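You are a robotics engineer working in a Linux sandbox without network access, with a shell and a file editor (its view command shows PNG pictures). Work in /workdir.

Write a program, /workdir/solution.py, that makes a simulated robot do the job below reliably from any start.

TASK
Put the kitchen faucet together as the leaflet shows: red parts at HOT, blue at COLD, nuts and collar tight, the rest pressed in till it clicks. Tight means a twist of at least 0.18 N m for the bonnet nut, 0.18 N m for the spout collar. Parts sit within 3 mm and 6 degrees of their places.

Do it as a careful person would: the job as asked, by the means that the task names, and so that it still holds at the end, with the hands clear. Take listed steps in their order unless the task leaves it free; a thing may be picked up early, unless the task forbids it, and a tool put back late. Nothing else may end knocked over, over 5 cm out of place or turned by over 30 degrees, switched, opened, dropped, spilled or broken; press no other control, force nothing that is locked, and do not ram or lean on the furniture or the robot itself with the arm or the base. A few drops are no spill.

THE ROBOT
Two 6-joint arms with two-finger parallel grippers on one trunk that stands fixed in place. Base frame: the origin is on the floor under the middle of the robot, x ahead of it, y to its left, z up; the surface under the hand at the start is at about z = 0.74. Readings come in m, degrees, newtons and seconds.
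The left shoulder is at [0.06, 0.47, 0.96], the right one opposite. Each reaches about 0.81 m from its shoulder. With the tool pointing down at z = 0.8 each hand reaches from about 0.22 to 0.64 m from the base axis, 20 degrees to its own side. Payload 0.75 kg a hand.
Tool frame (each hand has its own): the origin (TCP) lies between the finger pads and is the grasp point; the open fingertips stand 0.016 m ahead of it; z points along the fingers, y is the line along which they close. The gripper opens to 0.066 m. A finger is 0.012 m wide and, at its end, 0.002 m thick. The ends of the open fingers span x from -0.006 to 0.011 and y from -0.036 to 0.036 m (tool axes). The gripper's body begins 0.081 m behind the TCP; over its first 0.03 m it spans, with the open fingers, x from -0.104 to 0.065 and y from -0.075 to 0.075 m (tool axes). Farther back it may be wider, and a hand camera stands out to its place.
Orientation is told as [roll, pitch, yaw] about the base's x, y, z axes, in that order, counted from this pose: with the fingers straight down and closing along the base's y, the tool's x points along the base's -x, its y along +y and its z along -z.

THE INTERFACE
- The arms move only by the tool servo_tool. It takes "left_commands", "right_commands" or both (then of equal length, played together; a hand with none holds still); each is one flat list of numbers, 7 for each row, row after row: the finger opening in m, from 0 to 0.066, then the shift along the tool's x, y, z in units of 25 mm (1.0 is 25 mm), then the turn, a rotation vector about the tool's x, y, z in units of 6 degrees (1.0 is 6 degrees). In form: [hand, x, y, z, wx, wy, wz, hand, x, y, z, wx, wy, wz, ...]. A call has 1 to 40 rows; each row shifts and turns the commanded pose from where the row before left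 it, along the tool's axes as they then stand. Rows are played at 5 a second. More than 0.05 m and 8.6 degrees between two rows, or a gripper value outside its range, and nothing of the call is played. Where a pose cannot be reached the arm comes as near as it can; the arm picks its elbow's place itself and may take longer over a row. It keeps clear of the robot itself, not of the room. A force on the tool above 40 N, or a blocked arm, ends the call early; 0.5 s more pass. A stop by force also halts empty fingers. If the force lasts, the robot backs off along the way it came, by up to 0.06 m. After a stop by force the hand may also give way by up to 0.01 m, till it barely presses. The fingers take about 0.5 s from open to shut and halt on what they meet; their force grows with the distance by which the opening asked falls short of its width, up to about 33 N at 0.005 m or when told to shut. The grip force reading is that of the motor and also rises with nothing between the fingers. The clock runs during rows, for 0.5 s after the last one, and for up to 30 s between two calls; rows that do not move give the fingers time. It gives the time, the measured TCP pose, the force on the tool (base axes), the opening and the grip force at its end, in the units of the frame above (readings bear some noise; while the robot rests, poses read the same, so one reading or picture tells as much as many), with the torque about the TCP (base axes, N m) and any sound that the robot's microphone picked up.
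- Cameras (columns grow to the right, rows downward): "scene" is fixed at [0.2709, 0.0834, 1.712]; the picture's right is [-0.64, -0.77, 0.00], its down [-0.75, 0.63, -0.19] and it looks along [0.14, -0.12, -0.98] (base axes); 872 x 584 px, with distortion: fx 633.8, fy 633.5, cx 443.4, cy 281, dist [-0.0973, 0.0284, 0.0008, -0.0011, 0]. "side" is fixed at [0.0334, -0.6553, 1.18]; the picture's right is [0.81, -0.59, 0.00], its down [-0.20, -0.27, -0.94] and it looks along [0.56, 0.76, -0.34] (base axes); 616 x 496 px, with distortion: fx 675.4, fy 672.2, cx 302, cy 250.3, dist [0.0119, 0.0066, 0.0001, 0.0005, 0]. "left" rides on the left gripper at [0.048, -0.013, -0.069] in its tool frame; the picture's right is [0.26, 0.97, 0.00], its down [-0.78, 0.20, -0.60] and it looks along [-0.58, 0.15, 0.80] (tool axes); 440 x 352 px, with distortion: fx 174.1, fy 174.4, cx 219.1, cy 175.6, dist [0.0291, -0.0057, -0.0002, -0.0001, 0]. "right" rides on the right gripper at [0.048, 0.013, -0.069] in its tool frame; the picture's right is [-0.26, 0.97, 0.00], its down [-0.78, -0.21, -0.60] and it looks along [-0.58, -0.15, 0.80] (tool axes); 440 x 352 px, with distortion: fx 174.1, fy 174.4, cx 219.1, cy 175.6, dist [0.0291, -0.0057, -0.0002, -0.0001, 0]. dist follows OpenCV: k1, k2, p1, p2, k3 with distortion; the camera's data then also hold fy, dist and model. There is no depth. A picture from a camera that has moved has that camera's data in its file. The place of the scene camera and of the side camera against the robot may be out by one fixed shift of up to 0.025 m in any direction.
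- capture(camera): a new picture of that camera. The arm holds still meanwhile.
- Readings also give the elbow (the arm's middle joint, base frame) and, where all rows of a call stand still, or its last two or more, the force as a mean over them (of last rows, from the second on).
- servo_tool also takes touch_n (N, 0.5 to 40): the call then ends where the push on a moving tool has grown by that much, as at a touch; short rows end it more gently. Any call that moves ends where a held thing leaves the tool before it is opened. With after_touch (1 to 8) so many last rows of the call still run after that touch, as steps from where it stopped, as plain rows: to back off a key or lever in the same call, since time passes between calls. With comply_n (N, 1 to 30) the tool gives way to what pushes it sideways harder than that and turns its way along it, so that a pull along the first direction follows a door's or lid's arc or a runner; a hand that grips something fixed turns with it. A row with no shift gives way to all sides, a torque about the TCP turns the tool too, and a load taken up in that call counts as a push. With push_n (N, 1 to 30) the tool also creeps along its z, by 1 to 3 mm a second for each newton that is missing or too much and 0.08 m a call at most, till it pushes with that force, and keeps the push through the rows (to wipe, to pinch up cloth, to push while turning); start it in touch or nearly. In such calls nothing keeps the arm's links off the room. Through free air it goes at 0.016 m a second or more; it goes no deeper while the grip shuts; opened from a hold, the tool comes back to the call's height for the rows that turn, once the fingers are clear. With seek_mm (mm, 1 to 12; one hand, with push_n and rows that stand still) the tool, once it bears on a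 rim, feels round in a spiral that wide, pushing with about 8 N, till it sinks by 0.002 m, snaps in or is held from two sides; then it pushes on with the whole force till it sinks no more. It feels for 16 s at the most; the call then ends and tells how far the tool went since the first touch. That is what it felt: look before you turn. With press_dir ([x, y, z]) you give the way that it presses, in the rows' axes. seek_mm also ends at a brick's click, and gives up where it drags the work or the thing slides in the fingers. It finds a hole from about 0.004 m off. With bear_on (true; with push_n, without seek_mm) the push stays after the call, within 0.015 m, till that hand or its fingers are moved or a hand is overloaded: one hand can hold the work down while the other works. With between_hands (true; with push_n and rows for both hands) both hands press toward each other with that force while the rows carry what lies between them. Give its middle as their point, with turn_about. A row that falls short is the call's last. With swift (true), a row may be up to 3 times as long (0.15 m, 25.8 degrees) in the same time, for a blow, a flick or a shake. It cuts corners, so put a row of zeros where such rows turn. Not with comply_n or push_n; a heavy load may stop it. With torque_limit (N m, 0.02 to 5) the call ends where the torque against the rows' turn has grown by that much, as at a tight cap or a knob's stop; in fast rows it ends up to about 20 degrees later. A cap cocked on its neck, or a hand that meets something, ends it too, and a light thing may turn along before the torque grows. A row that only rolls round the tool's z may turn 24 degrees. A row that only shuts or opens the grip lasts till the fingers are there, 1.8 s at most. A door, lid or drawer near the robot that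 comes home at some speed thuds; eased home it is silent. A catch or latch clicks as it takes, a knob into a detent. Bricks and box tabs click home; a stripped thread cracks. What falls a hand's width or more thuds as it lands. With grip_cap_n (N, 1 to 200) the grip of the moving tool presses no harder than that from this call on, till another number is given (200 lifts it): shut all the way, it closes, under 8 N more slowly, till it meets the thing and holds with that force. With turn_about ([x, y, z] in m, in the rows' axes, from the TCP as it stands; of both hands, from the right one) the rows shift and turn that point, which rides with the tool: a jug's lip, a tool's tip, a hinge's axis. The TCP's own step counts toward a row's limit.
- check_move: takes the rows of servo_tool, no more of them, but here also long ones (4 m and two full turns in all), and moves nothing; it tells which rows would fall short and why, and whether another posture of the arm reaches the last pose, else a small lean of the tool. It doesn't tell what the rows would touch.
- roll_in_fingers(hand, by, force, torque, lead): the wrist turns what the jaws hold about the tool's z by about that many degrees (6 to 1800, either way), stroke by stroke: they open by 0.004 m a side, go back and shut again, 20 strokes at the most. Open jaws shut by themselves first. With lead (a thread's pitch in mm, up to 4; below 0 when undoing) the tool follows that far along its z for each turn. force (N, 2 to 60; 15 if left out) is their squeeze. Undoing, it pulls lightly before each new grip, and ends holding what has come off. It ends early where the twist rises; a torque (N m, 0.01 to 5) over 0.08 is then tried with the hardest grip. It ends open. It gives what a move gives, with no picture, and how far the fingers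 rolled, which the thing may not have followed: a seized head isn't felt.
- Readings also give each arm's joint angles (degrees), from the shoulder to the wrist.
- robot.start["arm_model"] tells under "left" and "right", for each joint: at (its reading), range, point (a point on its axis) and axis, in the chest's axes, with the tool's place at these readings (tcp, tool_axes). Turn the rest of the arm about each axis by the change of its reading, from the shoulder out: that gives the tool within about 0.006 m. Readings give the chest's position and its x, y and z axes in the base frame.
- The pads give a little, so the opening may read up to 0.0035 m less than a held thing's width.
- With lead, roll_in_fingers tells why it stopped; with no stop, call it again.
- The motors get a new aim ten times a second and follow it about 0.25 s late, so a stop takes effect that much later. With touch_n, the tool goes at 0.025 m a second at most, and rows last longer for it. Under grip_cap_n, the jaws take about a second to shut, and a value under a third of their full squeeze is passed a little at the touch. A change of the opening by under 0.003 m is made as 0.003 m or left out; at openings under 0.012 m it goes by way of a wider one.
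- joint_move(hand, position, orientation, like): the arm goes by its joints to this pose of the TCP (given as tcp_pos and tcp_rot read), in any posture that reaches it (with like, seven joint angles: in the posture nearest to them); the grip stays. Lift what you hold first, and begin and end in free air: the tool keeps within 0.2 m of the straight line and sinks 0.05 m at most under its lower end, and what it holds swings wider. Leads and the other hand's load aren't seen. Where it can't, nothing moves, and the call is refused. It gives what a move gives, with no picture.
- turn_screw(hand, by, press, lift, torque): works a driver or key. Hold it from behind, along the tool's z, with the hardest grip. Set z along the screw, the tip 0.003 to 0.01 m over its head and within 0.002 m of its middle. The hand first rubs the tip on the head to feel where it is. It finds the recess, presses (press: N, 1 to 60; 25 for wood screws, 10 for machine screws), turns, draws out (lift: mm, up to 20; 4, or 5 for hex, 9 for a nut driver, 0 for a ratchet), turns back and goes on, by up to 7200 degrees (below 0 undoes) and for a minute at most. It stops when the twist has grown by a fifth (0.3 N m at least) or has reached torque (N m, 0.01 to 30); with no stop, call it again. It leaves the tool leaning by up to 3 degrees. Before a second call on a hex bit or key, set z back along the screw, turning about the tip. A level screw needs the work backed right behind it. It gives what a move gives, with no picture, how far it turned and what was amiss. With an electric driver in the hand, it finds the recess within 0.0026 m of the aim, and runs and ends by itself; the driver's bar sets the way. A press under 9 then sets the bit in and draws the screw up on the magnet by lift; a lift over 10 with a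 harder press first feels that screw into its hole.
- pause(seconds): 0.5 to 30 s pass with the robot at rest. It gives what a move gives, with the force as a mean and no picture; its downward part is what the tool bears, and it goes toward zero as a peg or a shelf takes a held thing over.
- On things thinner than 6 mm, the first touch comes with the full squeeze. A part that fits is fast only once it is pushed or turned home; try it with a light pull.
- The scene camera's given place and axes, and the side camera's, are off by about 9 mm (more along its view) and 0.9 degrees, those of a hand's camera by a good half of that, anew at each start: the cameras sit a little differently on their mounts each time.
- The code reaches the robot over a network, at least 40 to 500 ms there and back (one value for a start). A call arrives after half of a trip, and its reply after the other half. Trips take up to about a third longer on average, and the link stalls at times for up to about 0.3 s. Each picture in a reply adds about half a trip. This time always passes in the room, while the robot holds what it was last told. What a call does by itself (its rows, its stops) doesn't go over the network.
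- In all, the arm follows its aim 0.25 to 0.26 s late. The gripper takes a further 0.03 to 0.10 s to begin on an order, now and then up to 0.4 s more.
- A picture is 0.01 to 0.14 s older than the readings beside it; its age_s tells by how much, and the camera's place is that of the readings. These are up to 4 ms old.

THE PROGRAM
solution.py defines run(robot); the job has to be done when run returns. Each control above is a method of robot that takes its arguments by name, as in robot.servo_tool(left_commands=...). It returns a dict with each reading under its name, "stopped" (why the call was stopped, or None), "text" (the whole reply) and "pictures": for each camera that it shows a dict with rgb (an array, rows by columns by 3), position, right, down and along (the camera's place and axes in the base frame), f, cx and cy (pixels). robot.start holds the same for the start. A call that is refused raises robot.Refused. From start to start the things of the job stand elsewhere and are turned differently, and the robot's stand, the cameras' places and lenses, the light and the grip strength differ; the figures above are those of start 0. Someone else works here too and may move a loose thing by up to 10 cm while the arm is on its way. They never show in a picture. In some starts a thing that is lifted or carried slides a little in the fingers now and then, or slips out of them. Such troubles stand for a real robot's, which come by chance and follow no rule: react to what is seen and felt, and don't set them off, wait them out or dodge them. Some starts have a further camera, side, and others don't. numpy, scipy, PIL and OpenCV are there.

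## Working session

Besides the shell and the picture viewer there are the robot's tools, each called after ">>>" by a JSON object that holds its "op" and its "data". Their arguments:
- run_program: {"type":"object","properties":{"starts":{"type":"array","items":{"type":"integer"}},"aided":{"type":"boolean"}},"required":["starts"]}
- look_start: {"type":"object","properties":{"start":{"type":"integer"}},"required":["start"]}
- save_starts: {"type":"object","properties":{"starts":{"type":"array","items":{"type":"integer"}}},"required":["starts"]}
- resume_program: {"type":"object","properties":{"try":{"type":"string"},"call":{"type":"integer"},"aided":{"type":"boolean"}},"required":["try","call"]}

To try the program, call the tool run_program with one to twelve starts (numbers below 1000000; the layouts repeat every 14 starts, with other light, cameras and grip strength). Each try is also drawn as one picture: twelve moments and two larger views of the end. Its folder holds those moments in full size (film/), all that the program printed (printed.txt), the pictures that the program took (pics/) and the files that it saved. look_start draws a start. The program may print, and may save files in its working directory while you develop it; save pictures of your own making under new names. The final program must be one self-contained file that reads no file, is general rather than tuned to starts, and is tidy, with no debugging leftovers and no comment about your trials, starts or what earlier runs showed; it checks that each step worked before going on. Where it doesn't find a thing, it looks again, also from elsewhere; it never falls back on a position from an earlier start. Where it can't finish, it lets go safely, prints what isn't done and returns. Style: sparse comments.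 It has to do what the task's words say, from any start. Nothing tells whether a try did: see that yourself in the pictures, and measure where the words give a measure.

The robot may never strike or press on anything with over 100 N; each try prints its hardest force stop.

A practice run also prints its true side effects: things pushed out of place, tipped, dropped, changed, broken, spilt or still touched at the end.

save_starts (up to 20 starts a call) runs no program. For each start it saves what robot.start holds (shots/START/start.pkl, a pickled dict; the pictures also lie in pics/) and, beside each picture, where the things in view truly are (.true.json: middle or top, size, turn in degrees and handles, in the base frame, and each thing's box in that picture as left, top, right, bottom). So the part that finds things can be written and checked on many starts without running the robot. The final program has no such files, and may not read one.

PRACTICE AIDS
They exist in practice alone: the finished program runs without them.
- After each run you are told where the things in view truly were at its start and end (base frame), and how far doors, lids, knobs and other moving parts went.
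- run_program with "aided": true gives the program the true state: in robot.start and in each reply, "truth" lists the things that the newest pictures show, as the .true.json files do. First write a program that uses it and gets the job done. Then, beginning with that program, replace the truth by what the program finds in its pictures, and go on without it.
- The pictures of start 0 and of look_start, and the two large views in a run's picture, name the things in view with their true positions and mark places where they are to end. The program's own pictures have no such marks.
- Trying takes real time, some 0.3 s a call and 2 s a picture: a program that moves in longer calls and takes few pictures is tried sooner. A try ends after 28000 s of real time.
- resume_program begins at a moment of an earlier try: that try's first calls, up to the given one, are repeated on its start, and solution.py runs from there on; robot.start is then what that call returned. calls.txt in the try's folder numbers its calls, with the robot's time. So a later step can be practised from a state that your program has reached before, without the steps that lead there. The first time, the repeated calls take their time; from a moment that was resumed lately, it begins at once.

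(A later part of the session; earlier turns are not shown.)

```bash
cd /workdir && cat src/e*
```

```text
# ---------------------------------------------------------------- the work area

LOOSE, HELD, SEATED, FITTED, LOST = range(5)
VICINITY = np.array([[-.03], [.03]])


class Thing:
    def __init__(self, shape, T, stance=None):
        self.shape, self.state, self.home, self.doubtful = shape, LOOSE, False, False
        self.lay(T, stance or shape)

    def lay(self, T, stance):
        self.T = T @ stance.rest
        self.toppled = self.shape in STANCES and tilt_of(self.T) > 6 * DEG
        self.stance = stance if self.toppled else self.shape

    @property
    def place(self):
        return self.T @ inv(self.stance.rest)

    @property
    def opening(self):
        return min(RECIPES[self.shape].opening + .01 * self.toppled, .056)

    @property
    def p(self):
        return self.T[:3, 3]

    @property
    def yaw(self):
        return yaw_of(self.T)

    @property
    def skew(self):
        """How far a handle is from square."""
        return abs(wrap(self.yaw, np.pi / 2)) * (self.shape is HANDLE)

    def on(self, port):
        return norm((self.p - port)[:2]) < .008 and self.p[2] > SLAB

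    def lost(self):
        """The thing still counts as being in the way till stock is taken anew."""
        self.state = LOST
        return Lost(f"the {self.shape.name} isn't in its place")


class Room:
    """What stands where, in the faucet's frame."""

    def __init__(self):
        self.things, self.astray = [], {}

    def faucet(self, eye):
        """The edges of the faucet as far as it's built."""
        fitted = [(t.shape, t.T, apply(inv(t.T), eye)) for t in self.things if t.state == FITTED and t.shape is not SPOUT]
        edges = joined([faucet_body(eye)] + [placed(T, shape(near)) for shape, T, near in fitted])
        seen = np.ones(len(edges[0]), bool)
        for shape, T, near in fitted:
            seen &= ~shape.hides(apply(inv(T), edges[0]), near)
        return [e[seen] for e in edges]

    def top(self, port):
        """The height of what's built on a port."""
        return max([PORT_TOP] + [t.p[2] + t.shape.height for t in self.things if t.state == FITTED and t.on(port)])

    def gaps(self, P, skip=None):
        """The distance of each point from the furniture, the faucet and the things, but for the table."""
        leaflet = np.c_[.11 + .4 * (P[:, 2] - TABLE) - P[:, 0], abs(P[:, 1] - .07) - .26, P[:, 2] - 1.02]
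        gaps = [outside(leaflet), outside(SHELF - P[:, :2]), box_distance(P, *SLAB_BOX), box_distance(P, *DECK_BOX)]
        gaps = np.min(gaps + [cylinder_distance(P - centre, outer, 0, PORT_TOP) for centre, outer, _ in PORTS], 0)
        for thing in self.things:
            near = abs(P - thing.p).max(1) < (.3 if thing.shape.period > np.pi else .11)
            if thing is not skip and thing.state != HELD and near.any():
                gaps[near] = np.minimum(gaps[near], thing.shape.distance(apply(inv(thing.T), P[near])))
        return gaps

    def strain(self, arm, poses, body, skip=None, bound=np.inf):
        """How awkward and how cramped the worst of some poses of a hand is. From the bound on it counts as endless."""
        worst, q = 0., None
        for T in poses:
            q = arm.inverse(T, q) if T[2, 2] < -.4 else None
            if q is None or not arm.allows(q, 1):
                return np.inf
            bends = max(0, 66 * DEG - q[2]), q[3], q[5], np.pi - tilt_of(T)
            strain = norm(np.degrees(bends) / [15, 60, 100, 40]) ** 2
            strain += 4 * sum(norm(untwist(inv(T) @ bad) / np.repeat([.04, 12 * DEG], 3)) < 1 for bad in arm.failures)
            if strain < bound:
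                P = arm.outline(q, body)
                behind = np.minimum(norm(P - T[:3, 3], axis=1), .15)
                gap = (np.minimum(self.gaps(P + 4 * MM * UP, skip), P[:, 2] + 5 * MM - TABLE) - .03 * behind).min()
                strain += (max(0, .012 - gap) / .004) ** 2 if gap > -.002 else np.inf
            if strain >= bound:
                return np.inf
            worst = max(worst, strain)
        return worst

    def easiest(self, arm, thing, options):
        """The least strain, and its choice, among pairs of a choice and the poses that a hand takes for it round a thing."""
        facing = lambda T: np.cos(bearing(T[:3, 2] - .4 * T[:3, 0]) - arm.azimuth(T[:3, 3]))
        best, body = (np.inf, None), gripper_points(thing.opening)
        for choice, poses in sorted((o for o in options if facing(o[1][0]) > -.25), key=lambda o: -facing(o[1][0])):
            best = min(best, (self.strain(arm, poses, body, thing, best[0]), choice), key=first)
        return best

    def clearings(self, thing, side):
        """Free places on the table between the arms, some way apart, the best first. Side is a y to tend to."""
        spots = grid((-.22, -.14, TABLE), (-.1, .14, TABLE), .015)[::2]
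        free = np.min([self.gaps(spots + z * UP, thing) for z in (.01, .03)], 0)
        merit = np.minimum(free, .06) - norm(spots[:, :2] - [-.17, side / 2], axis=1) / 8
        return [T[:3, 3] for T in peaks(np.array([pose(p) for p in spots]), merit, 6, .04)]

    def blocks(self):
        """The pose and the box of each thing with a level top."""
        boards = [(t.T, t.shape.box) for t in self.things if isinstance(t.shape, Board)]
        return [(np.eye(4), SLAB_BOX), (np.eye(4), DECK_BOX)] + boards

    def floor(self, p):
        """The height of the table, or of the top of a block, at a place."""
        return max([TABLE] + [T[2, 3] + box[1, 2] for T, box in self.blocks() if (abs(apply(inv(T), p)) < box[1])[:2].all()])

    def bears(self, T):
        return abs(self.floor(T[:3, 3]) - T[2, 3]) < 3 * MM

    def strays(self, pics, shape, area, count):
        """Fits of a part in all its stances, on the table and on the blocks."""
        levels = [(area, TABLE)]
        for T, box in self.blocks():
            corners = apply(T, list(itertools.product(*box.T)))
            low, high = np.maximum(corners.min(0)[:2], area[0]), np.minimum(corners.max(0)[:2], area[1])
            levels += [((low, high), corners[:, 2].max())] * int((low < high).all())
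        fits = [fit for level in levels for stance in STANCES.get(shape, []) for fit in sweep(pics, stance, *level, count)]
        return [(loosened(pics, fit, stance), stance) for fit, stance in fits if self.bears(fit.T)]

    def haunts(self, shape, pics, count):
        """Fits of an upright shape, each with its stance: batch by batch, the likeliest places first."""
        board, hole = HOLES.get(shape, (None, (0, 0, 0)))
        hole = np.array(hole) * MM
        holes = [upright([*apply(t.T, hole)[:2], TABLE + hole[2]], t.yaw) for t in self.things if t.shape is board]
        yield good([(fit_upright(pics, shape, T), shape) for T in holes], .33)
        if shape in ZONES:
            yield good(sweep(pics, shape, ZONES[shape], TABLE, count))
        yield good(sweep(pics, shape, ZONES[SPOUT_BOARD] if shape is SPOUT else BENCH, TABLE + hole[2], count))

    def candidates(self, shape, pics, count):
        """Fits of a shape, the best of each batch first. What has gone astray may as well lie near where it was last."""
        batches = self.haunts(shape, pics, count)
        if shape in self.astray:
            near = np.clip(self.astray[shape] + 3 * VICINITY, *BENCH)
            batches = [sum(batches, good(self.strays(pics, shape, near, count)))]
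        for batch in batches:
            yield from ranked(batch)
        yield from ranked(good(self.strays(pics, shape, BENCH, count), .3))

    def take_stock(self, pics):
        """Finds the loose things anew in pictures, and tells whether all are there."""
        before = self.things
        self.astray.update({t.shape: t.p[:2] for t in before if t.state == LOST})
        self.things = [t for t in before if t.state == HELD or t.state != LOST and any(map(t.on, (HOT, MIDDLE, COLD)))]
        known = [t for t in before if t.state == LOOSE and not t.doubtful]
        for shape, count in STOCK:
            candidates = self.candidates(shape, pics, count + 4)
            while sum(t.shape is shape for t in self.things) < count and (found := next(candidates, None)):
                fit, stance = found
                if not self.taken(shape, fit.T):
                    thing = Thing(shape, fit.T, stance)
                    new = not any(t.shape is shape and norm(t.p - thing.p) < .008 for t in known)
                    moved = bool(before) and new and shape in STANCES and self.bears(fit.T)
                    thing.doubtful = thing.toppled or moved or new and stance is not shape
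                    self.things.append(thing)
        return len(self.things) == sum(count for _, count in STOCK)

    def taken(self, shape, T, skip=None):
        """Tells whether another part stands in that place, or a block lies over it."""
        parts = [t for t in self.things if t is not skip and t.state != HELD and isinstance(t.shape, Part)]
        near = any(norm((t.p - T[:3, 3])[:2]) < .02 for t in parts)
        return isinstance(shape, Part) and (near or T[2, 3] < TABLE + MM < self.floor(T[:3, 3]))

    def likeliest(self, pics, thing, place):
        """The best fit of a part near a place and its stance, or None. Each picture may be a little off on its own."""
        merit = lambda fit, stance: sum(Fit([(pic, pic.T)], stance, fit.T, spread(1, .5), (2, 1.5, 1.5)).score for pic in pics)
        fits = good(self.strays(pics, thing.shape, place + VICINITY, 5), .3)
        return max((f for f in fits if not self.taken(thing.shape, f[0].T, thing)), key=lambda f: merit(*f), default=None)


def good(fits, quality=.38):
    return [(fit, stance) for fit, stance in fits if fit.quality > quality]


def ranked(fits):
    return sorted(fits, key=lambda f: -f[0].quality * f[0].support / (f[0].support + 20))


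def views_of(pics, T):
    return [(pic, pic.T) for pic in pics if norm(pic.T[:3, 3] - T[:3, 3]) < .45]


def fit_upright(pics, stance, T):
    """Fits a thing that rests on something level."""
    play = 1 if stance is SPOUT or stance.tilt else .3
    cov = spread([3, 3, 1 if stance.tilt else .3], [play, play, 8 if stance.period else .01])
    return Fit(views_of(pics, T), stance, T, cov)


def loosened(pics, fit, stance):
    """Lets a fitted part lean on something, if that matches the pictures clearly better."""
    if fit.quality < .2:
        return fit
    middle = stance.rest @ pose(stance.height / 2 * UP)
    cov = adjoint(middle) @ spread(5, [15, 15, 15 if stance is HANDLE else .01]) @ adjoint(middle).T
    loose = Fit(views_of(pics, fit.T), stance, fit.T, cov, (6, 4, 4, 3, 3, 2, 2, 1.5, 1.5))
    return loose if loose.score > 1.2 * fit.score else fit


def sweep(pics, stance, area, z, count):
    """The likeliest fits of a stance in an area, each paired with it. Boards and the spout come in roughly square."""
    step = 6 * DEG if stance.period > np.pi and not stance.tilt else 15 * DEG
    yaws = span(36 * DEG, step) if step < 15 * DEG else np.arange(0, stance.period or step, step)
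    return [(fit_upright(pics, stance, T), stance) for T in scan(pics, stance, *area, z, yaws, count)]


class Roadmap:
    """Finds a way between two postures of an arm that keeps clear of everything."""

    LEVERS = np.array([.6, .55, .45, .22, .22, .12])

    def __init__(self, room, arm, end, opening, other):
        self.room, self.arm, self.other, self.nodes = room, arm, inv(other.tool), [arm.q, end]
        self.body = gripper_points(opening)
        if arm.thing:
            self.body = np.r_[self.body, apply(arm.held, arm.thing.shape.points)]
        self.ends = [(P, self.gaps(P)) for P in (arm.outline(q, self.body) for q in self.nodes)]
        self.edges = {}

    def gaps(self, P):
        hand = box_distance(apply(self.other, P), GRIPPER_BODY.min(0), [*GRIPPER_BODY.max(0)[:2], .016])
        return np.minimum(np.minimum(self.room.gaps(P), hand), P[:, 2] - TABLE)

    def toll(self, postures):
        """The price of being near things in each posture. What is near at an end needs only draw away."""
        P = np.array([self.arm.outline(q, self.body) for q in postures])
        gaps = self.gaps(P.reshape(-1, 3)).reshape(P.shape[:2])
        enough = np.minimum(*(gap - MM + .2 * norm(P - Q, axis=2) for Q, gap in self.ends))
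        lack = lambda margin: np.maximum(np.minimum(enough, margin) - gaps, 0).max(1)
        return np.where(lack(.006) > 0, np.inf, (lack(.03) / .008) ** 2)

    def price(self, a, b):
        length = norm((b - a) * self.LEVERS)
        for n in (3, int(length / .012) + 1):
            postures = a + (np.arange(n)[:, None] + .5) / n * (b - a)
            tolls = self.toll(postures)
            if tolls.max() == np.inf or not all(map(self.arm.allows, postures[n // 6::n // 3 + 1])):
                return np.inf
        return .03 + length * (1 + tolls.mean()) + .05 * tolls.max()

    def grow(self, count, random):
        """Adds postures round and between the ends, mostly over and in front of them."""
        a, b = (self.arm.forward(q)[0][:3, 3] for q in self.nodes[:2])
        for _ in range(count):
            shares = np.clip(random.uniform(-.7, 1.7) + random.normal(0, 1, 3) * random.integers(2), 0, 1)
            q, far = self.nodes[0] + shares.mean() * (self.nodes[1] - self.nodes[0]), random.uniform(.02, .15)
            shift = random.normal([-.4, .2 * self.arm.sign, .5], .6) * far
            turn = random.normal(0, 1, 3) * [1.2, 1.2, 3] * far * random.integers(2)
            q = self.arm.inverse(pose(a + shares * (b - a) + shift, expm(turn) @ self.arm.forward(q)[0][:3, :3]), q)
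            if q is not None and self.arm.allows(q, .5) and self.toll([q])[0] < 6:
                self.nodes.append(q)

    def cheapest(self, among, caution, patience):
        """The cheapest chain among some nodes. An edge is only priced once a promising chain uses it."""
        nodes, best = np.array(self.nodes)[among], (np.inf, [])
        lengths, tolls = norm((nodes[:, None] - nodes) * self.LEVERS, axis=2), self.toll(nodes)
        prices = .03 + lengths * (1 + caution * lengths + (tolls[:, None] + tolls) / 2)
        for _ in range(patience):
            totals, before = dijkstra(prices, indices=0, return_predecessors=True)
            if totals[1] >= best[0]:
                break
            chain = [1]
            while chain[0]:
                chain.insert(0, before[chain[0]])
            for i, j in zip(chain, chain[1:]):
                if (among[i], among[j]) not in self.edges:
                    self.edges[among[i], among[j]] = self.price(nodes[i], nodes[j])
                prices[i, j] = self.edges[among[i], among[j]]
                if prices[i, j] == np.inf:
                    break
            best = min(best, (prices[chain[:-1], chain[1:]].sum(), [among[i] for i in chain]))
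        return best

    def find(self):
        """Joint angles along the way, closer together where it's tight."""
        random, length = np.random.default_rng(len(self.arm.sightings)), norm((self.nodes[1] - self.nodes[0]) * self.LEVERS)
        best = self.cheapest([0, 1], 0, 1)
        for count, fair in ((80, 1.3), (120, 2.5), (250, np.inf)):
            if best[0] >= fair * (length + .05):
                self.grow(count, random)
                chain = self.cheapest(list(range(len(self.nodes))), 6, count)[1]
                best = min(best, self.cheapest([0, 1, *chain[1:-1]], 0, 30))
        legs = [(self.nodes[i], self.nodes[j]) for i, j in zip(best[1], best[1][1:])]
        paces = [.035 / np.sqrt(1 + min(self.toll(np.linspace(a, b, 7)).max(), 8)) for a, b in legs]
        return [q for (a, b), pace in zip(legs, paces) for q in self.arm.swing(a, b, pace)[0]]
```

```bash
cd /workdir && sed -n 1,340p src/f*
```

```text
# ---------------------------------------------------------------- the job

class Recipe:
    """How a part is taken and fitted, in mm: the grip's height over its foot, the fingers' opening and the widths that they
    may close to; the foot's height over the port where it hovers, at the rims it has to pass, at rest and at home.
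    The force, in N, is the hardest that it's pressed with."""

    def __init__(self, grip, opening, widths, hover, rims, rest, home, finish, force, leans=(0, 10, 20, 28, 35, 42)):
        self.grip, self.opening, self.hover, self.rest, self.home = np.array([grip, opening, hover, rest, home]) * MM
        self.widths, self.rims = np.array(widths) * MM, np.array(rims) * MM
        self.finish, self.force, self.leans = finish, force, np.array(leans) * DEG

    def holds(self, width):
        return self.widths[0] < width < self.widths[1]

    def grasp(self, azimuth, lean):
        """The tool's pose in the part's frame."""
        return hand_pose(self.grip * UP, azimuth, lean) @ pose(-PAD)

    def seat(self, port):
        return port + (PORT_TOP + self.home) * UP


RECIPES = {
    BUSHING: Recipe(27, 42, (22.5, 28), 3, [0], -17, -20, "push", 28),
    **dict.fromkeys((RED_CARTRIDGE, BLUE_CARTRIDGE), Recipe(37.5, 38, (12, 17.5), 3, [0], -24, -25, "push", 20)),
    COLLAR: Recipe(16, 56, (35, 42), 12, [9, 0], -5.5, -10.3, "screw", 4),
    NUT: Recipe(11, 54, (32, 38.5), 6, [0], -5, -10, "screw", 4),
    SPOUT: Recipe(85, 45, (14.5, 19), 20, [15], -23, -26, "click", 40, (45, 50, 55)),
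    HANDLE: Recipe(25, 42, (19, 34), 34, [31], 17, 14.7, "click", 40),
    **dict.fromkeys((RED_BUTTON, BLUE_BUTTON), Recipe(13.3, 34, (14, 19), 50, [], 46, 42.3, "click", 28))}
STEPS = [(BUSHING, MIDDLE), (RED_CARTRIDGE, HOT), (BLUE_CARTRIDGE, COLD), (COLLAR, MIDDLE), (NUT, HOT), (NUT, COLD),
         (SPOUT, MIDDLE), (HANDLE, HOT), (HANDLE, COLD), (RED_BUTTON, HOT), (BLUE_BUTTON, COLD)]
# The left hand's x, y, z, azimuth and lean; the right hand's are their mirror images.
VIEWS = [(-.13, .11, 1.04, -15, 5), (-.06, .2, 1.03, -90, 0), (-.08, .14, 1.03, 50, 0), (-.21, .17, .94, -10, 0),
         (-.19, .05, .92, -80, 0), (-.17, .04, .93, 30, 0), (-.06, .07, .93, -40, 10), (0, .03, .92, -50, 30)]
PARK, WATCH = (-.25, .3, 1.02, 0, 0), (-.21, .08, 1.08, -20, 15)
ROUND_ABOUT = np.arange(-180, 180, 15) * DEG
ROLLED_OVER = np.array([-25, -30, -35, -40]) * DEG  # leans that reach under the spout
TIGHT, PITCH = .3, .005 / (1050 * DEG)


def station(arm, x, y, z, azimuth, lean):
    return hand_pose([x, arm.sign * y, z], arm.sign * azimuth * DEG, lean * DEG)


def raised(T, by):
    return pose(by * UP) @ T


def backed(T, by):
    return T @ pose(-by * UP)


def approach(shape, T):
    """The tool's pose before a grasp, with the fingertips over the part."""
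    return backed(T, min(shape.height - RECIPES[shape].grip + .026, .05) / -T[2, 2])


def squared(shape, grasp):
    """A grasp with a round part's frame spun so that the fingers point toward its x."""
    return grasp if shape.period else upright(0, -bearing(grasp[:3, 2])) @ grasp


def refit(arm, views, model):
    """Fits the held part anew. Only clear evidence counts for its having swivelled or sunk between the pads."""
    shape, grip = arm.thing.shape, RECIPES[arm.thing.shape].grip
    pads, long = inv(arm.gripped) @ pose(PAD, expm([np.pi / 2, 0, 0])), shape.height > .016
    spin = spread(.01, [.01, .01, .01 if len(views) > 1 else 2])
    cov = lambda deg: adjoint(pads) @ spread([1.5, 1.5, .3], [.6, .6, deg]) @ adjoint(pads).T + spin
    swivels = pads @ lattice(*[span(.006, .002)] * 2, [0], span(20 * DEG * long, 4 * DEG)) @ inv(pads)
    drops = lattice([0], [0], [0] if shape is SPOUT else np.arange(0, grip - shape.height, -.004), [0])
    fit = Fit(views, model, arm.gripped, cov(.7))
    slid = search(views, model, arm.gripped, cov(3 if long else 1), (swivels[:, None] @ drops).reshape(-1, 4, 4), 5)
    sideways = norm(apply(inv(slid.T) @ arm.gripped, grip * UP)[:2])
    if slid.score > (1.2 + .12 * sideways / MM) * fit.score + 2:
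        fit, arm.gripped = slid, slid.T
    arm.held = fit.T


class Descent:
    """A held part that goes straight down toward a pose, with heights counted from there."""

    def __init__(self, arm, T):
        self.arm, self.T = arm, T

    def at(self, z):
        return raised(self.T, z) @ inv(self.arm.held)

    @property
    def foot(self):
        return self.arm.held[:3, 3]

    @property
    def level(self):
        return apply(self.arm.tool, self.foot)[2] - self.T[2, 3]

    def push(self, z, force=0):
        self.arm.move(self.at(z), .004, load=-force * UP, tip=self.foot)

    def enter(self, rim, rest):
        """Takes the foot past a rim, feeling for the hole if it catches."""
        caught = lambda: self.level > max(rim - .0035, (rim + rest) / 2)
        self.push(max(rim - .005, rest))
        if caught():
            self.push(self.level, 3)
        if caught():
            self.arm.seek()
        return not caught()

    def nestle(self):
        """Feels for a shallow hole, and goes on from the pose in which the part found it."""
        self.arm.seek()
        self.T = raised(self.arm.tool @ self.arm.held, -self.level)

    def press(self, recipe, most):
        """Presses the part on, harder and harder, and tells whether it got to where it should."""
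        depth = self.level
        with contextlib.suppress(Trouble):
            for force in range(4, most + 1, 4):
                if self.arm.sounds or recipe.finish == "push" and force > 18 and depth < recipe.home + MM:
                    break
                self.push(min(self.level, recipe.rest), force)
                depth = self.level
            self.push(depth)
        if recipe.finish == "click":
            return bool(self.arm.sounds)
        return depth < (recipe.rest if recipe.finish == "screw" else recipe.home) + .003


class Job:
    def __init__(self, robot):
        self.robot, self.arms, self.room = robot, [Arm(robot, side) for side in ("left", "right")], Room()
        self.arm, self.done, self.surveys, self.faults = None, 0, 0, (Trouble, robot.Refused)

    def begin(self):
        for arm in self.arms:
            arm.fold()
            arm.jump(arm.inverse(station(arm, *PARK)))
        self.persist("finding the faucet", self.survey)

    def persist(self, name, action, *args):
        """Tries an action anew after each trouble, looking round first if a thing has gone astray."""
        astray = False
        for _ in range(8):
            try:
                if astray or any(t.state == LOST for t in self.room.things):
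                    self.survey()
                    astray = False
                return action(*args)
            except self.faults as trouble:
                print(f"{name}: {trouble}")
                astray |= isinstance(trouble, Lost)
                for arm in self.arms:
                    with contextlib.suppress(*self.faults):
                        self.back_out(arm)
        raise Trouble(f"{name}: given up")

    def build(self, shape, port):
        thing = next((t for t in self.room.things if t.shape is shape and t.state == SEATED and t.on(port)), None)
        if not thing:
            for arm in self.arms:
                if arm.thing and arm.thing.shape is not shape:
                    self.put_aside(arm)
            self.arm = next((arm for arm in self.arms if arm.thing), None) or self.fetch(shape, port)
            thing = self.release(self.arm, port, self.insert(self.arm, port))
        self.finish(thing, port)

    def back_out(self, arm):
        """Gives up a part that has left the fingers, and takes the hand out of a tight spot."""
        if arm.thing and arm.width < SHUT:
            thing, port = arm.thing, STEPS[self.done][1]
            thing.T = arm.tool @ arm.held
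            if thing.on(port) and thing.p[2] < PORT_TOP + RECIPES[thing.shape].hover:
                self.release(arm, port)
            else:
                thing.state, arm.thing = LOST, None
        if arm.thing or self.room.gaps(apply(arm.tool, gripper_points(arm.width))).min() < .01:
            arm.failures.append(arm.tool)
            if not arm.thing:
                arm.grip(max(arm.opening, arm.width + .012))
            self.withdraw(arm)

    def withdraw(self, arm, by=.035):
        """Lifts a hand, or draws it back along its fingers if it's empty."""
        here = arm.tool
        inward = pose(-by / 4 * heading(arm.azimuth(here[:3, 3])))
        goals = [raised(here, by) if arm.thing else backed(here, by), inward @ raised(here, by), raised(here, by / 2)]
        goals.sort(key=lambda goal: self.room.gaps(apply(goal, GRIPPER_BODY)).min() < 0)
        for goal in [goal for goal in goals if arm.inverse(goal) is not None][:1]:
            arm.move(goal, .008, load=0)

    def other(self, arm):
        return self.arms[arm is self.arms[0]]

    def go(self, arm, goal, opening=None):
        path = Roadmap(self.room, arm, arm.reach(goal), max(arm.width, opening or 0), self.other(arm)).find()
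        if not path:
            arm.failures.append(goal)
            raise Trouble(f"no free way for the {arm.side} hand to {goal[:3, 3].round(3)}")
        arm.follow(path, opening=opening)

    def park(self, arm):
        if norm(arm.miss(station(arm, *PARK))[:3]) > .04:
            self.go(arm, station(arm, *PARK))

    def travel(self, arm, goal, opening=None):
        self.park(self.other(arm))
        self.go(arm, goal, opening)

    # Looking

    def look(self, arm):
        pic = arm.look()
        arm.register(pic, self.room.faucet)
        return pic

    def overhead(self):
        """The scene camera's picture, placed by the faucet in it, or None."""
        pic = Picture(self.robot.capture(camera="scene")["pictures"]["scene"])
        pic.T = pose(np.mean([arm.errors[:3] for arm in self.arms], 0)) @ self.arms[0].base @ pic.T
        fit = find_faucet(pic, self.room.faucet, spread(20, 1.2))
        if fit:
            pic.T = inv(fit.T) @ pic.T
            return pic

    def tour(self, arm, change):
        """Calibrates an arm on the faucet in a round of views, and returns their pictures."""
        pics = []
        for goal in [station(arm, *(view + change)) for view in VIEWS]:
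            if (arm.sightings or goal[2, 3] > 1) and self.room.strain(arm, [goal], gripper_points(OPEN + .02)) < 5:
                self.travel(arm, goal, None if arm.thing else OPEN)
                if not arm.finger_fit:
                    arm.find_fingers()
                pics.append(self.look(arm))
        if len(arm.sightings) < 3 or not arm.finger_fit:
            raise Trouble(f"the {arm.side} camera hasn't made out the faucet and its own fingers")
        for pic in reversed(pics):
            arm.register(pic, self.room.faucet)
        arm.calibrate()
        for pic in pics:
            pic.T = arm.camera_jacobian(pic.q)[0]
        return pics

    def survey(self):
        """Finds the loose things, each time from slightly different views, and from some more if one is missing."""
        pics = []
        for _ in range(2):
            turn, self.surveys = 2.4 * self.surveys, self.surveys + 1
            for arm in self.arms:
                pics += self.tour(arm, np.r_[.02 * heading(turn), 15 * np.sin(turn), 0] * (turn > 0))
            if self.room.take_stock(pics):
                break

    def examine(self, thing):
        """Tells by close views from several sides how a thing lies that may have toppled."""
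        pics, T = [], thing.place
        for lean, arm, turn in itertools.product((15, 35), sorted(self.arms, key=lambda a: -a.sign * thing.p[1]), (-70, 0, 70)):
            goal = backed(hand_pose(T[:3, 3], arm.azimuth(thing.p) + turn * DEG, lean * DEG), .085)
            if len(pics) < 3 and self.room.strain(arm, [goal], gripper_points(OPEN + .02)) < 8:
                self.travel(arm, goal, OPEN)
                pics.append(self.look(arm))
        if pics:
            best = self.room.likeliest(pics, thing, T[:2, 3])
            if not best:
                raise thing.lost()
            thing.lay(best[0].T, best[1])
        thing.doubtful = False

    def locate(self, arm, thing, wide=False):
        """Looks at a loose thing from close by. Tells whether it stands about as it was thought to."""
        pic, stance, T = self.look(arm), thing.stance, thing.place
        fits = [fit_upright([pic], stance, T)]
        if wide and thing.shape is not SPOUT and not thing.toppled:
            fits += [fit for fit, _ in sweep([pic], stance, T[:2, 3] + VICINITY, T[2, 3], 3)]
        fit = max(fits, key=lambda f: f.score * (1.4 if f is fits[0] else not self.room.taken(thing.shape, f.T, thing)))
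        if fit.quality < .3:
            raise thing.lost()
        yaw = yaw_of(inv(T) @ fit.T)
        turn = wrap(yaw, stance.period) if stance.period else 0
        thing.lay(fit.T @ upright(0, turn - yaw), stance)
        return norm((fit.T - T)[:3, 3]) < .008 and abs(turn) < 12 * DEG

    def inspect(self, arm, watcher=None):
        """Measures how the part sits in the fingers, and where the faucet is. The spout's turn takes views from afar."""
        shape, pic = arm.thing.shape, arm.look()
        if arm.width < SHUT:
            raise Trouble("it has left the fingers")
        behind = copy.deepcopy(pic)
        for hull in shape.hulls():
            behind.cover(apply(inv(arm.eye) @ arm.held, hull), 5)
        arm.register(behind, self.room.faucet)
        bare = shape is SPOUT and not (watcher and (arm.tool @ arm.held)[2, 3] < PORT_TOP)
        views, model = [(pic, arm.eye)], BARE_SPOUT if bare else STANCES[shape][0] if arm.thing.toppled else shape
        if watcher:
            views += [(far, inv(arm.tool) @ far.T) for far in (self.look(watcher), self.overhead()) if far]
            moves = lattice([0], span(.004, .002), span(.006, .003), span(12 * DEG, 1.5 * DEG))
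            turned = search(views[1:], model, arm.held, spread(2, [1.5, 1.5, 4]), moves, 12)
            arm.gripped = arm.gripped @ upright(0, yaw_of(inv(arm.gripped) @ turned.T))
        refit(arm, views, model)
        if bare:
            slip = pose(SPOUT.slip(pic, inv(arm.eye) @ arm.held) * UP)
            arm.held, arm.gripped = arm.held @ slip, arm.gripped @ slip

    def check(self, arm, thing, port):
        """Tells how far over its home a part is seen to sit on a port, or None if it isn't there."""
        pic, recipe, crossed = self.look(arm), RECIPES[thing.shape], thing.shape is HANDLE
        model, cov = RAISED_HANDLE if crossed else thing.shape, spread([.4, .4, 3], [.5, .5, 4 if thing.shape.period else .01])
        moves = lattice([0], [0], np.arange(-.002, recipe.hover - recipe.home, .001), span(6 * DEG * crossed, 3 * DEG))
        homes = [upright(recipe.seat(port), thing.yaw + turn) for turn in span(45 * DEG * crossed, 15 * DEG)]
        fit = max((search([(pic, pic.T)], model, home, cov, moves) for home in homes), key=lambda f: f.score)
        if fit.quality > .33:
            thing.T = fit.T @ upright(0, -np.pi / 2 * round(yaw_of(inv(thing.T) @ fit.T) / (np.pi / 2)))
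            return fit.T[2, 3] - recipe.seat(port)[2]

    # Planning

    def berth(self, arm, thing, grasp, foot, stance=None):
        """The strain and the yaw of the easiest way to set a part on a port or, in some stance, on the table.

        A lying part is left across the arm's reach, where a roll of the wrist can right it."""
        yaws = np.arange(0, 2 * np.pi, thing.shape.period) if thing.shape.period and not stance else ROUND_ABOUT
        if stance and stance.tilt:
            yaws = yaws[abs(np.cos(yaws - arm.azimuth(foot))) < .5]
        ends = [(yaw, upright(foot, yaw) @ (stance or thing.shape).rest @ grasp) for yaw in yaws]
        return self.room.easiest(arm, thing, [(yaw, [T, raised(T, .05), backed(T, .03)]) for yaw, T in ends])

    def grasp(self, arm, thing, lean):
        """The strain and the pose of the easiest grasp at a lean."""
        shape, recipe = thing.shape, RECIPES[thing.shape]
        azimuths = np.radians((75, 90) if shape is SPOUT else (45, 135, 225, 315)) if shape.period else ROUND_ABOUT
        pads = apply(thing.T, recipe.grip * UP)
        lift = max(0, self.room.floor(pads) + .009 - pads[2]) * thing.toppled
        goals = [raised(thing.T @ recipe.grasp(azimuth, lean), lift) for azimuth in azimuths]
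        options = [(inv(thing.T) @ T, [T, approach(shape, T), raised(T, .04)]) for T in goals if T[2, 2] < -.4]
        strain, grasp = self.room.easiest(arm, thing, options)
        return strain + 4 * (lean < 0), arm, grasp
```

```bash
cd /workdir && sed -n 340,700p src/f*
```

```text
    def plan(self, thing, foot, stance=None):
        """The strain, the arm and the grasp with which a thing is best taken to a port, or to the table."""
        best = np.inf, None, None
        for leans in (RECIPES[thing.shape].leans, ROLLED_OVER)[:2 if stance else 1]:
            options = [self.grasp(arm, thing, lean) for arm in self.arms for lean in leans if best[0] > 7]
            for strain, arm, grasp in sorted(options, key=first):
                if strain < best[0]:
                    best = min(best, (strain + self.berth(arm, thing, grasp, foot, stance)[0], arm, grasp), key=first)
        return best

    def effort(self, thing, T, home, later):
        """The strain of taking a thing home from a pose, with some further things in the way."""
        before = self.room.things, thing.T
        self.room.things, thing.T = self.room.things + later, T
        strain = self.plan(thing, home)[0]
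        self.room.things, thing.T = before
        return strain

    def relay(self, thing, home, later=()):
        """A plan to stand a thing where it's easier to take, if that's worth it."""
        best, plan = self.effort(thing, thing.T, home, list(later)), None
        for spot in self.room.clearings(thing, home[1]):
            if best < 7:
                break
            there, arm, grasp = self.plan(thing, spot, thing.shape)
            if there + 3 < best:
                T = upright(spot, self.berth(arm, thing, grasp, spot, thing.shape)[1])
                strain = there + 2 + self.effort(thing, T, home, list(later))
                if strain < best:
                    best, plan = strain, (arm, grasp, spot, thing.shape)
        return plan

    def resting_place(self, arm, thing, grasp):
        """The strain, the place and the stance for putting a thing down, as upright as the grasp allows."""
        best, grasp = (np.inf, thing.p, thing.shape), squared(thing.shape, grasp)
        brinks = [Stance(thing.shape, (), tilt) for tilt in BRINKS.get(thing.shape, ())]
        for stance in STANCES.get(thing.shape, [thing.shape]) + brinks:
            for spot in self.room.clearings(thing, arm.sign * .1)[:4] if 20 * stance.tilt < best[0] else []:
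                idle = stance is thing.stance and stance.tilt and norm((spot - thing.p)[:2]) < .03
                strain = 20 * (stance.tilt + idle) + self.berth(arm, thing, grasp, spot, stance)[0]
                best = min(best, (strain, spot, stance), key=first)
        return best

    def righting(self, thing):
        """A plan to lay a toppled thing nearer to upright or, failing that, to turn it to where this is easier."""
        best, leans = (np.inf, None), span(60 if thing.shape is HANDLE else 170, 10) * DEG
        options = [self.grasp(arm, thing, lean) for arm in self.arms for lean in leans]
        for strain, arm, grasp in sorted(options, key=first):
            if strain < best[0]:
                there, *where = self.resting_place(arm, thing, grasp)
                best = min(best, (strain + there, (arm, grasp, *where)), key=first)
        return best[1]

    # Handling

    def choose(self, shape, port):
        loose = [t for t in self.room.things if t.shape is shape and t.state == LOOSE]
        if not loose:
            raise Lost(f"no {shape.name} in sight")
        return max(loose, key=lambda t: t.on(port) + t.p[1] * port[1])

    def stage(self, shape, port, later=()):
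        """Moves a part across the table till a hand that can fit it can also take it."""
        for _ in range(6):
            thing = self.choose(shape, port)
            if thing.doubtful:
                self.examine(thing)
            if thing.toppled:
                plan = self.righting(thing)
            else:
                plan = shape is not SPOUT and self.relay(thing, RECIPES[shape].seat(port), later)
            if not plan:
                break
            arm, grasp, spot, stance = plan
            if self.pick(arm, thing, grasp):
                self.set_down(arm, spot, stance)
        return thing

    def fetch(self, shape, port):
        """Gets a part into a hand. What the spout will bar the way to is moved beforehand."""
        if shape is SPOUT:
            for step in STEPS[self.done + 1:]:
                self.stage(*step, [Thing(SPOUT, upright(RECIPES[SPOUT].seat(port)))])
        for _ in range(4):
            thing = self.stage(shape, port)
            _, arm, grasp = self.plan(thing, RECIPES[shape].seat(port))
            if not arm:
                raise Lost(f"the {shape.name} is out of reach")
            if self.pick(arm, thing, grasp):
                return arm
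        raise Lost(f"couldn't get hold of the {shape.name}")

    def pick(self, arm, thing, grasp):
        """Takes a thing, unless it turns out to stand elsewhere."""
        shape, recipe = thing.shape, RECIPES[thing.shape]
        goal = lambda back=0.: backed(thing.T @ grasp, back)
        self.travel(arm, approach(shape, goal()), thing.opening)
        if not self.locate(arm, thing, True):
            return False
        for back, pace in ((.016, .012), (0, .006)):
            arm.move(goal(back), pace)
            arm.settle(goal(back), within=(.8 if back == 0 else 2) * MM)
            self.locate(arm, thing)
        arm.settle(goal(), within=MM, tries=2)
        with contextlib.suppress(Trouble):
            arm.grip(0, grip_cap_n=7)
        arm.grip(0, grip_cap_n=200)
        if not recipe.holds(arm.width):
            arm.failures.append(goal())
            self.let_go(arm, recipe)
            raise thing.lost()
        arm.thing, arm.held, thing.state = thing, inv(arm.tool) @ thing.T, HELD
        arm.held[1, 3] -= apply(arm.held, recipe.grip * UP)[1]
        arm.gripped = arm.held
        edge = np.clip(thing.p[:2], *SLAB_BOX[:, :2])
        away, reach = np.r_[thing.p[:2] - edge, 0], .035 if shape is HANDLE else shape.radius + .004
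        if thing.p[2] < TABLE + 2 * MM and 0 < norm(away) < reach:
            arm.move(pose(away * (reach / norm(away) - 1) + 2 * MM * UP) @ arm.tool, .006, load=0)
        start = arm.tool
        for lift in (.02, .04, .062)[:3 if shape is SPOUT else 2]:
            arm.move(raised(start, lift), .008, load=0)
        self.inspect(arm)
        if shape is SPOUT and (arm.tool @ arm.held)[2, 3] < thing.p[2] + .035:
            arm.move(raised(arm.tool, thing.p[2] - (arm.tool @ arm.held)[2, 3]), .008, load=0)
            thing.state = LOOSE
            self.let_go(arm, recipe)
            return False
        return True

    def let_go(self, arm, recipe):
        arm.grip(recipe.opening)
        arm.thing = None
        self.withdraw(arm, .03)

    def set_down(self, arm, spot, stance):
        thing = arm.thing
        if stance.tilt:
            arm.held = arm.gripped = inv(squared(thing.shape, inv(arm.held)))
        yaw = self.berth(arm, thing, inv(arm.held), spot, stance)[1]
        if yaw is None:
            raise Trouble(f"no room to put the {thing.shape.name} down")
        down = Descent(arm, upright(spot, yaw) @ stance.rest)
        self.travel(arm, down.at(.03))
        self.inspect(arm)
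        for z in (.008, .002):
            arm.move(down.at(z), .006)
            arm.settle(down.at(z), down.foot)
        down.push(-.002)
        T = arm.tool @ arm.held @ inv(stance.rest)
        thing.state, thing.doubtful = LOOSE, thing.toppled or stance.tilt > 0
        thing.lay(upright([*T[:2, 3], TABLE], yaw_of(T)), stance)
        self.let_go(arm, RECIPES[thing.shape])

    def put_aside(self, arm):
        self.set_down(arm, *self.resting_place(arm, arm.thing, inv(arm.held))[1:])

    def release(self, arm, port, home=False):
        """Leaves the held part on a port."""
        thing, T = arm.thing, arm.tool @ arm.held
        thing.lay(upright(port + T[2, 3] * UP, yaw_of(T)), thing.shape)
        thing.state, thing.home = SEATED, home
        self.let_go(arm, RECIPES[thing.shape])
        return thing

    def finish(self, thing, port):
        """Tightens or presses a part that needs it and makes sure, if need be from a second view, that it's home."""
        recipe = RECIPES[thing.shape]
        if recipe.finish == "screw":
            self.screw(thing, port)
        elif recipe.finish == "click" and not thing.home and thing.shape is not SPOUT:
            self.check(self.arm, thing, port)
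            thing.home = thing.skew < 4 * DEG and self.tamp(thing, port)
        arm, rises = self.arm, []
        for back in (0, .03, .06):
            if back:
                self.go(arm, pose([-back / 2, 0, back / 2]) @ arm.tool)
            rise = self.check(arm, thing, port)
            if rise is not None and rise < .0028 and thing.skew < 6 * DEG and (thing.home or recipe.finish != "click"):
                thing.T, thing.state = upright(recipe.seat(port), thing.yaw), FITTED
                return
            rises += [] if rise is None else [rise]
        if not rises:
            raise thing.lost()
        thing.state = SEATED if recipe.finish == "screw" else LOOSE
        raise Trouble(f"the {thing.shape.name} isn't home")

    def insert(self, arm, port):
        """Seats the held part on a port, and tells whether it could also be pressed home."""
        shape, recipe = arm.thing.shape, RECIPES[arm.thing.shape]
        strain, yaw = self.berth(arm, arm.thing, inv(arm.held), recipe.seat(port))
        if strain == np.inf:
            self.put_aside(arm)
            raise Trouble(f"the {shape.name} sits askew in the fingers")
        mouth, watcher = upright(port + PORT_TOP * UP, yaw), self.other(arm) if shape is SPOUT else None
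        self.travel(arm, Descent(arm, mouth).at(self.room.top(port) - PORT_TOP + .018))
        if watcher:
            self.go(watcher, station(watcher, *WATCH), OPEN)
        for attempt in range(4):
            down = Descent(arm, mouth)
            self.align(down, recipe.hover, watcher)
            arm.sounds.clear()
            if all(down.enter(rim, recipe.rest) for rim in recipe.rims):
                down.push(recipe.rest)
                if watcher:
                    self.align(down, recipe.rest, watcher)
                if not len(recipe.rims) and not down.press(recipe, 8):
                    down.nestle()
                home = down.press(recipe, recipe.force)
                if home or not recipe.holds(arm.width) or attempt and down.level < recipe.rest + MM:
                    return home
            down.push(down.level)
            down.push(recipe.hover + .003)
        if shape in STANCES:
            thing = arm.thing
            self.put_aside(arm)
            thing.doubtful = True
        raise Trouble(f"the {shape.name} won't go in")

    def tamp(self, thing, port):
        """Presses a seated part home with the fingertips, which stand as they did when they let it go."""
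        arm, recipe = self.arm, RECIPES[thing.shape]
        up, tips = arm.held[:3, 2], finger_section(0, 1, 0) * [1, 0, 1]
        arm.held = pose(tips[(tips @ up).argmin()] - thing.shape.height * up, arm.held[:3, :3])
        down = Descent(arm, upright(port + PORT_TOP * UP, thing.yaw))
        self.travel(arm, down.at(recipe.rest + .015), .008)
        self.look(arm)
        arm.move(down.at(recipe.rest + .004), .004)
        arm.settle(down.at(recipe.rest + .004), down.foot)
        arm.sounds.clear()
        home = down.press(recipe, 36)
        down.push(recipe.rest + .005)
        self.let_go(arm, recipe)
        return home

    def align(self, down, z, watcher):
        arm = down.arm
        for i in range(4):
            self.inspect(arm, watcher)
            miss = arm.miss(down.at(z), down.foot)
            if i and norm(miss[:2]) < (.5 + .3 * i) * MM and abs(miss[2]) < 2 * MM and norm(miss[3:]) < 1.5 * DEG:
                return
            if norm(miss[:3]) > 4 * MM or norm(miss[3:]) > 3 * DEG:
                arm.move(down.at(z), .005)
            arm.settle(down.at(z), down.foot, .5 * MM)

    def strokes(self, thing, port):
        """The arm, the lean and the azimuths for the longest easy stroke round a port."""
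        recipe, options = RECIPES[thing.shape], []
        home, body = pose(recipe.seat(port)), gripper_points(recipe.opening)
        for arm, lean in itertools.product(self.arms, recipe.leans):
            azimuths = arm.azimuth(port) + np.arange(60, -61, -10) * DEG
            grasps = [home @ recipe.grasp(a, lean) for a in azimuths]
            strains = np.array([self.room.strain(arm, [T, backed(T, .03)], body, thing) for T in grasps])
            for i, j in itertools.combinations(range(len(azimuths)), 2):
                if j > i + 1:
                    stroke = np.linspace(azimuths[i], azimuths[j], (j - i + 3) // 2)
                    options.append((strains[i:j + 1].max() ** 1.5 + 20 / (j - i), arm, lean, stroke))
        strain, *best = min(options, key=first)
        if strain == np.inf:
            raise Trouble(f"no room to turn the {thing.shape.name}")
        return best

    def screw(self, thing, port):
        """Turns a nut down stroke by stroke, till it has twice held out against the grip."""
        recipe = RECIPES[thing.shape]
        arm, lean, azimuths = self.strokes(thing, port)
        at = lambda azimuth: pose(thing.p) @ recipe.grasp(azimuth, lean)
        steps = lambda a, b: np.linspace(a, b, 2 + int(abs(b - a) / (7.5 * DEG)))[1:]
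        arc = lambda a, b: [q for q in (arm.inverse(at(x)) for x in steps(a, b)) if q is not None]
        self.arm, turned, tight, twists = arm, 0., 0, []
        thing.T = upright(port + np.clip(thing.p[2], PORT_TOP + recipe.home, PORT_TOP + recipe.rest) * UP)
        self.travel(arm, backed(at(azimuths[0]), .03), recipe.opening)
        arm.move(at(azimuths[0]), .01)
        self.look(arm)
        while tight < 2:
            if turned > 2000 * DEG:
                raise Trouble(f"the {thing.shape.name} doesn't get tight")
            arm.settle(at(azimuths[0]), within=1.2 * MM, tries=2)
            arm.grip(0, grip_cap_n=21 if turned < 1300 * DEG else 200)
            if not recipe.holds(arm.width):
                arm.grip(recipe.opening)
                self.withdraw(arm)
                if self.check(arm, thing, port) is None:
                    raise thing.lost()
                raise Trouble(f"the fingers missed the {thing.shape.name}")
            for a, b in zip(azimuths, azimuths[1:]):
                arm.follow(arc(a, b), load=-3 * UP * (turned < 200 * DEG))
                twists.append(arm.torque[2])
                turned += a - b
                tight += int(np.clip((twists[-1] - np.clip(np.median(twists), .08, .2)) / TIGHT, 0, 2))
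                thing.T[2, 3] = max(thing.p[2] - PITCH * (a - b), PORT_TOP + recipe.home)
                if tight >= 2:
                    break
            arm.follow(arc(a, b)[-1:], load=0, opening=recipe.opening, rest=3)
            if tight < 2:
                arm.follow(arc(b, azimuths[0]))
        self.withdraw(arm, .03)

    def leave(self):
        """Puts down what a hand still holds and takes the hands clear."""
        for arm in self.arms * 3:
            try:
                if arm.thing:
                    self.put_aside(arm)
                self.park(arm)
            except self.faults as trouble:
                print(trouble)
                with contextlib.suppress(*self.faults):
                    self.back_out(arm)


def run(robot):
    job = Job(robot)
    try:
        job.begin()
        for step in STEPS:
            job.persist(step[0].name, job.build, *step)
            job.done += 1
    except job.faults as trouble:
        print(trouble)
    job.leave()
    left = [shape.name for shape, _ in STEPS[job.done:]]
    print("Not fitted: " + ", ".join(left) if left else "The faucet is together.")
```

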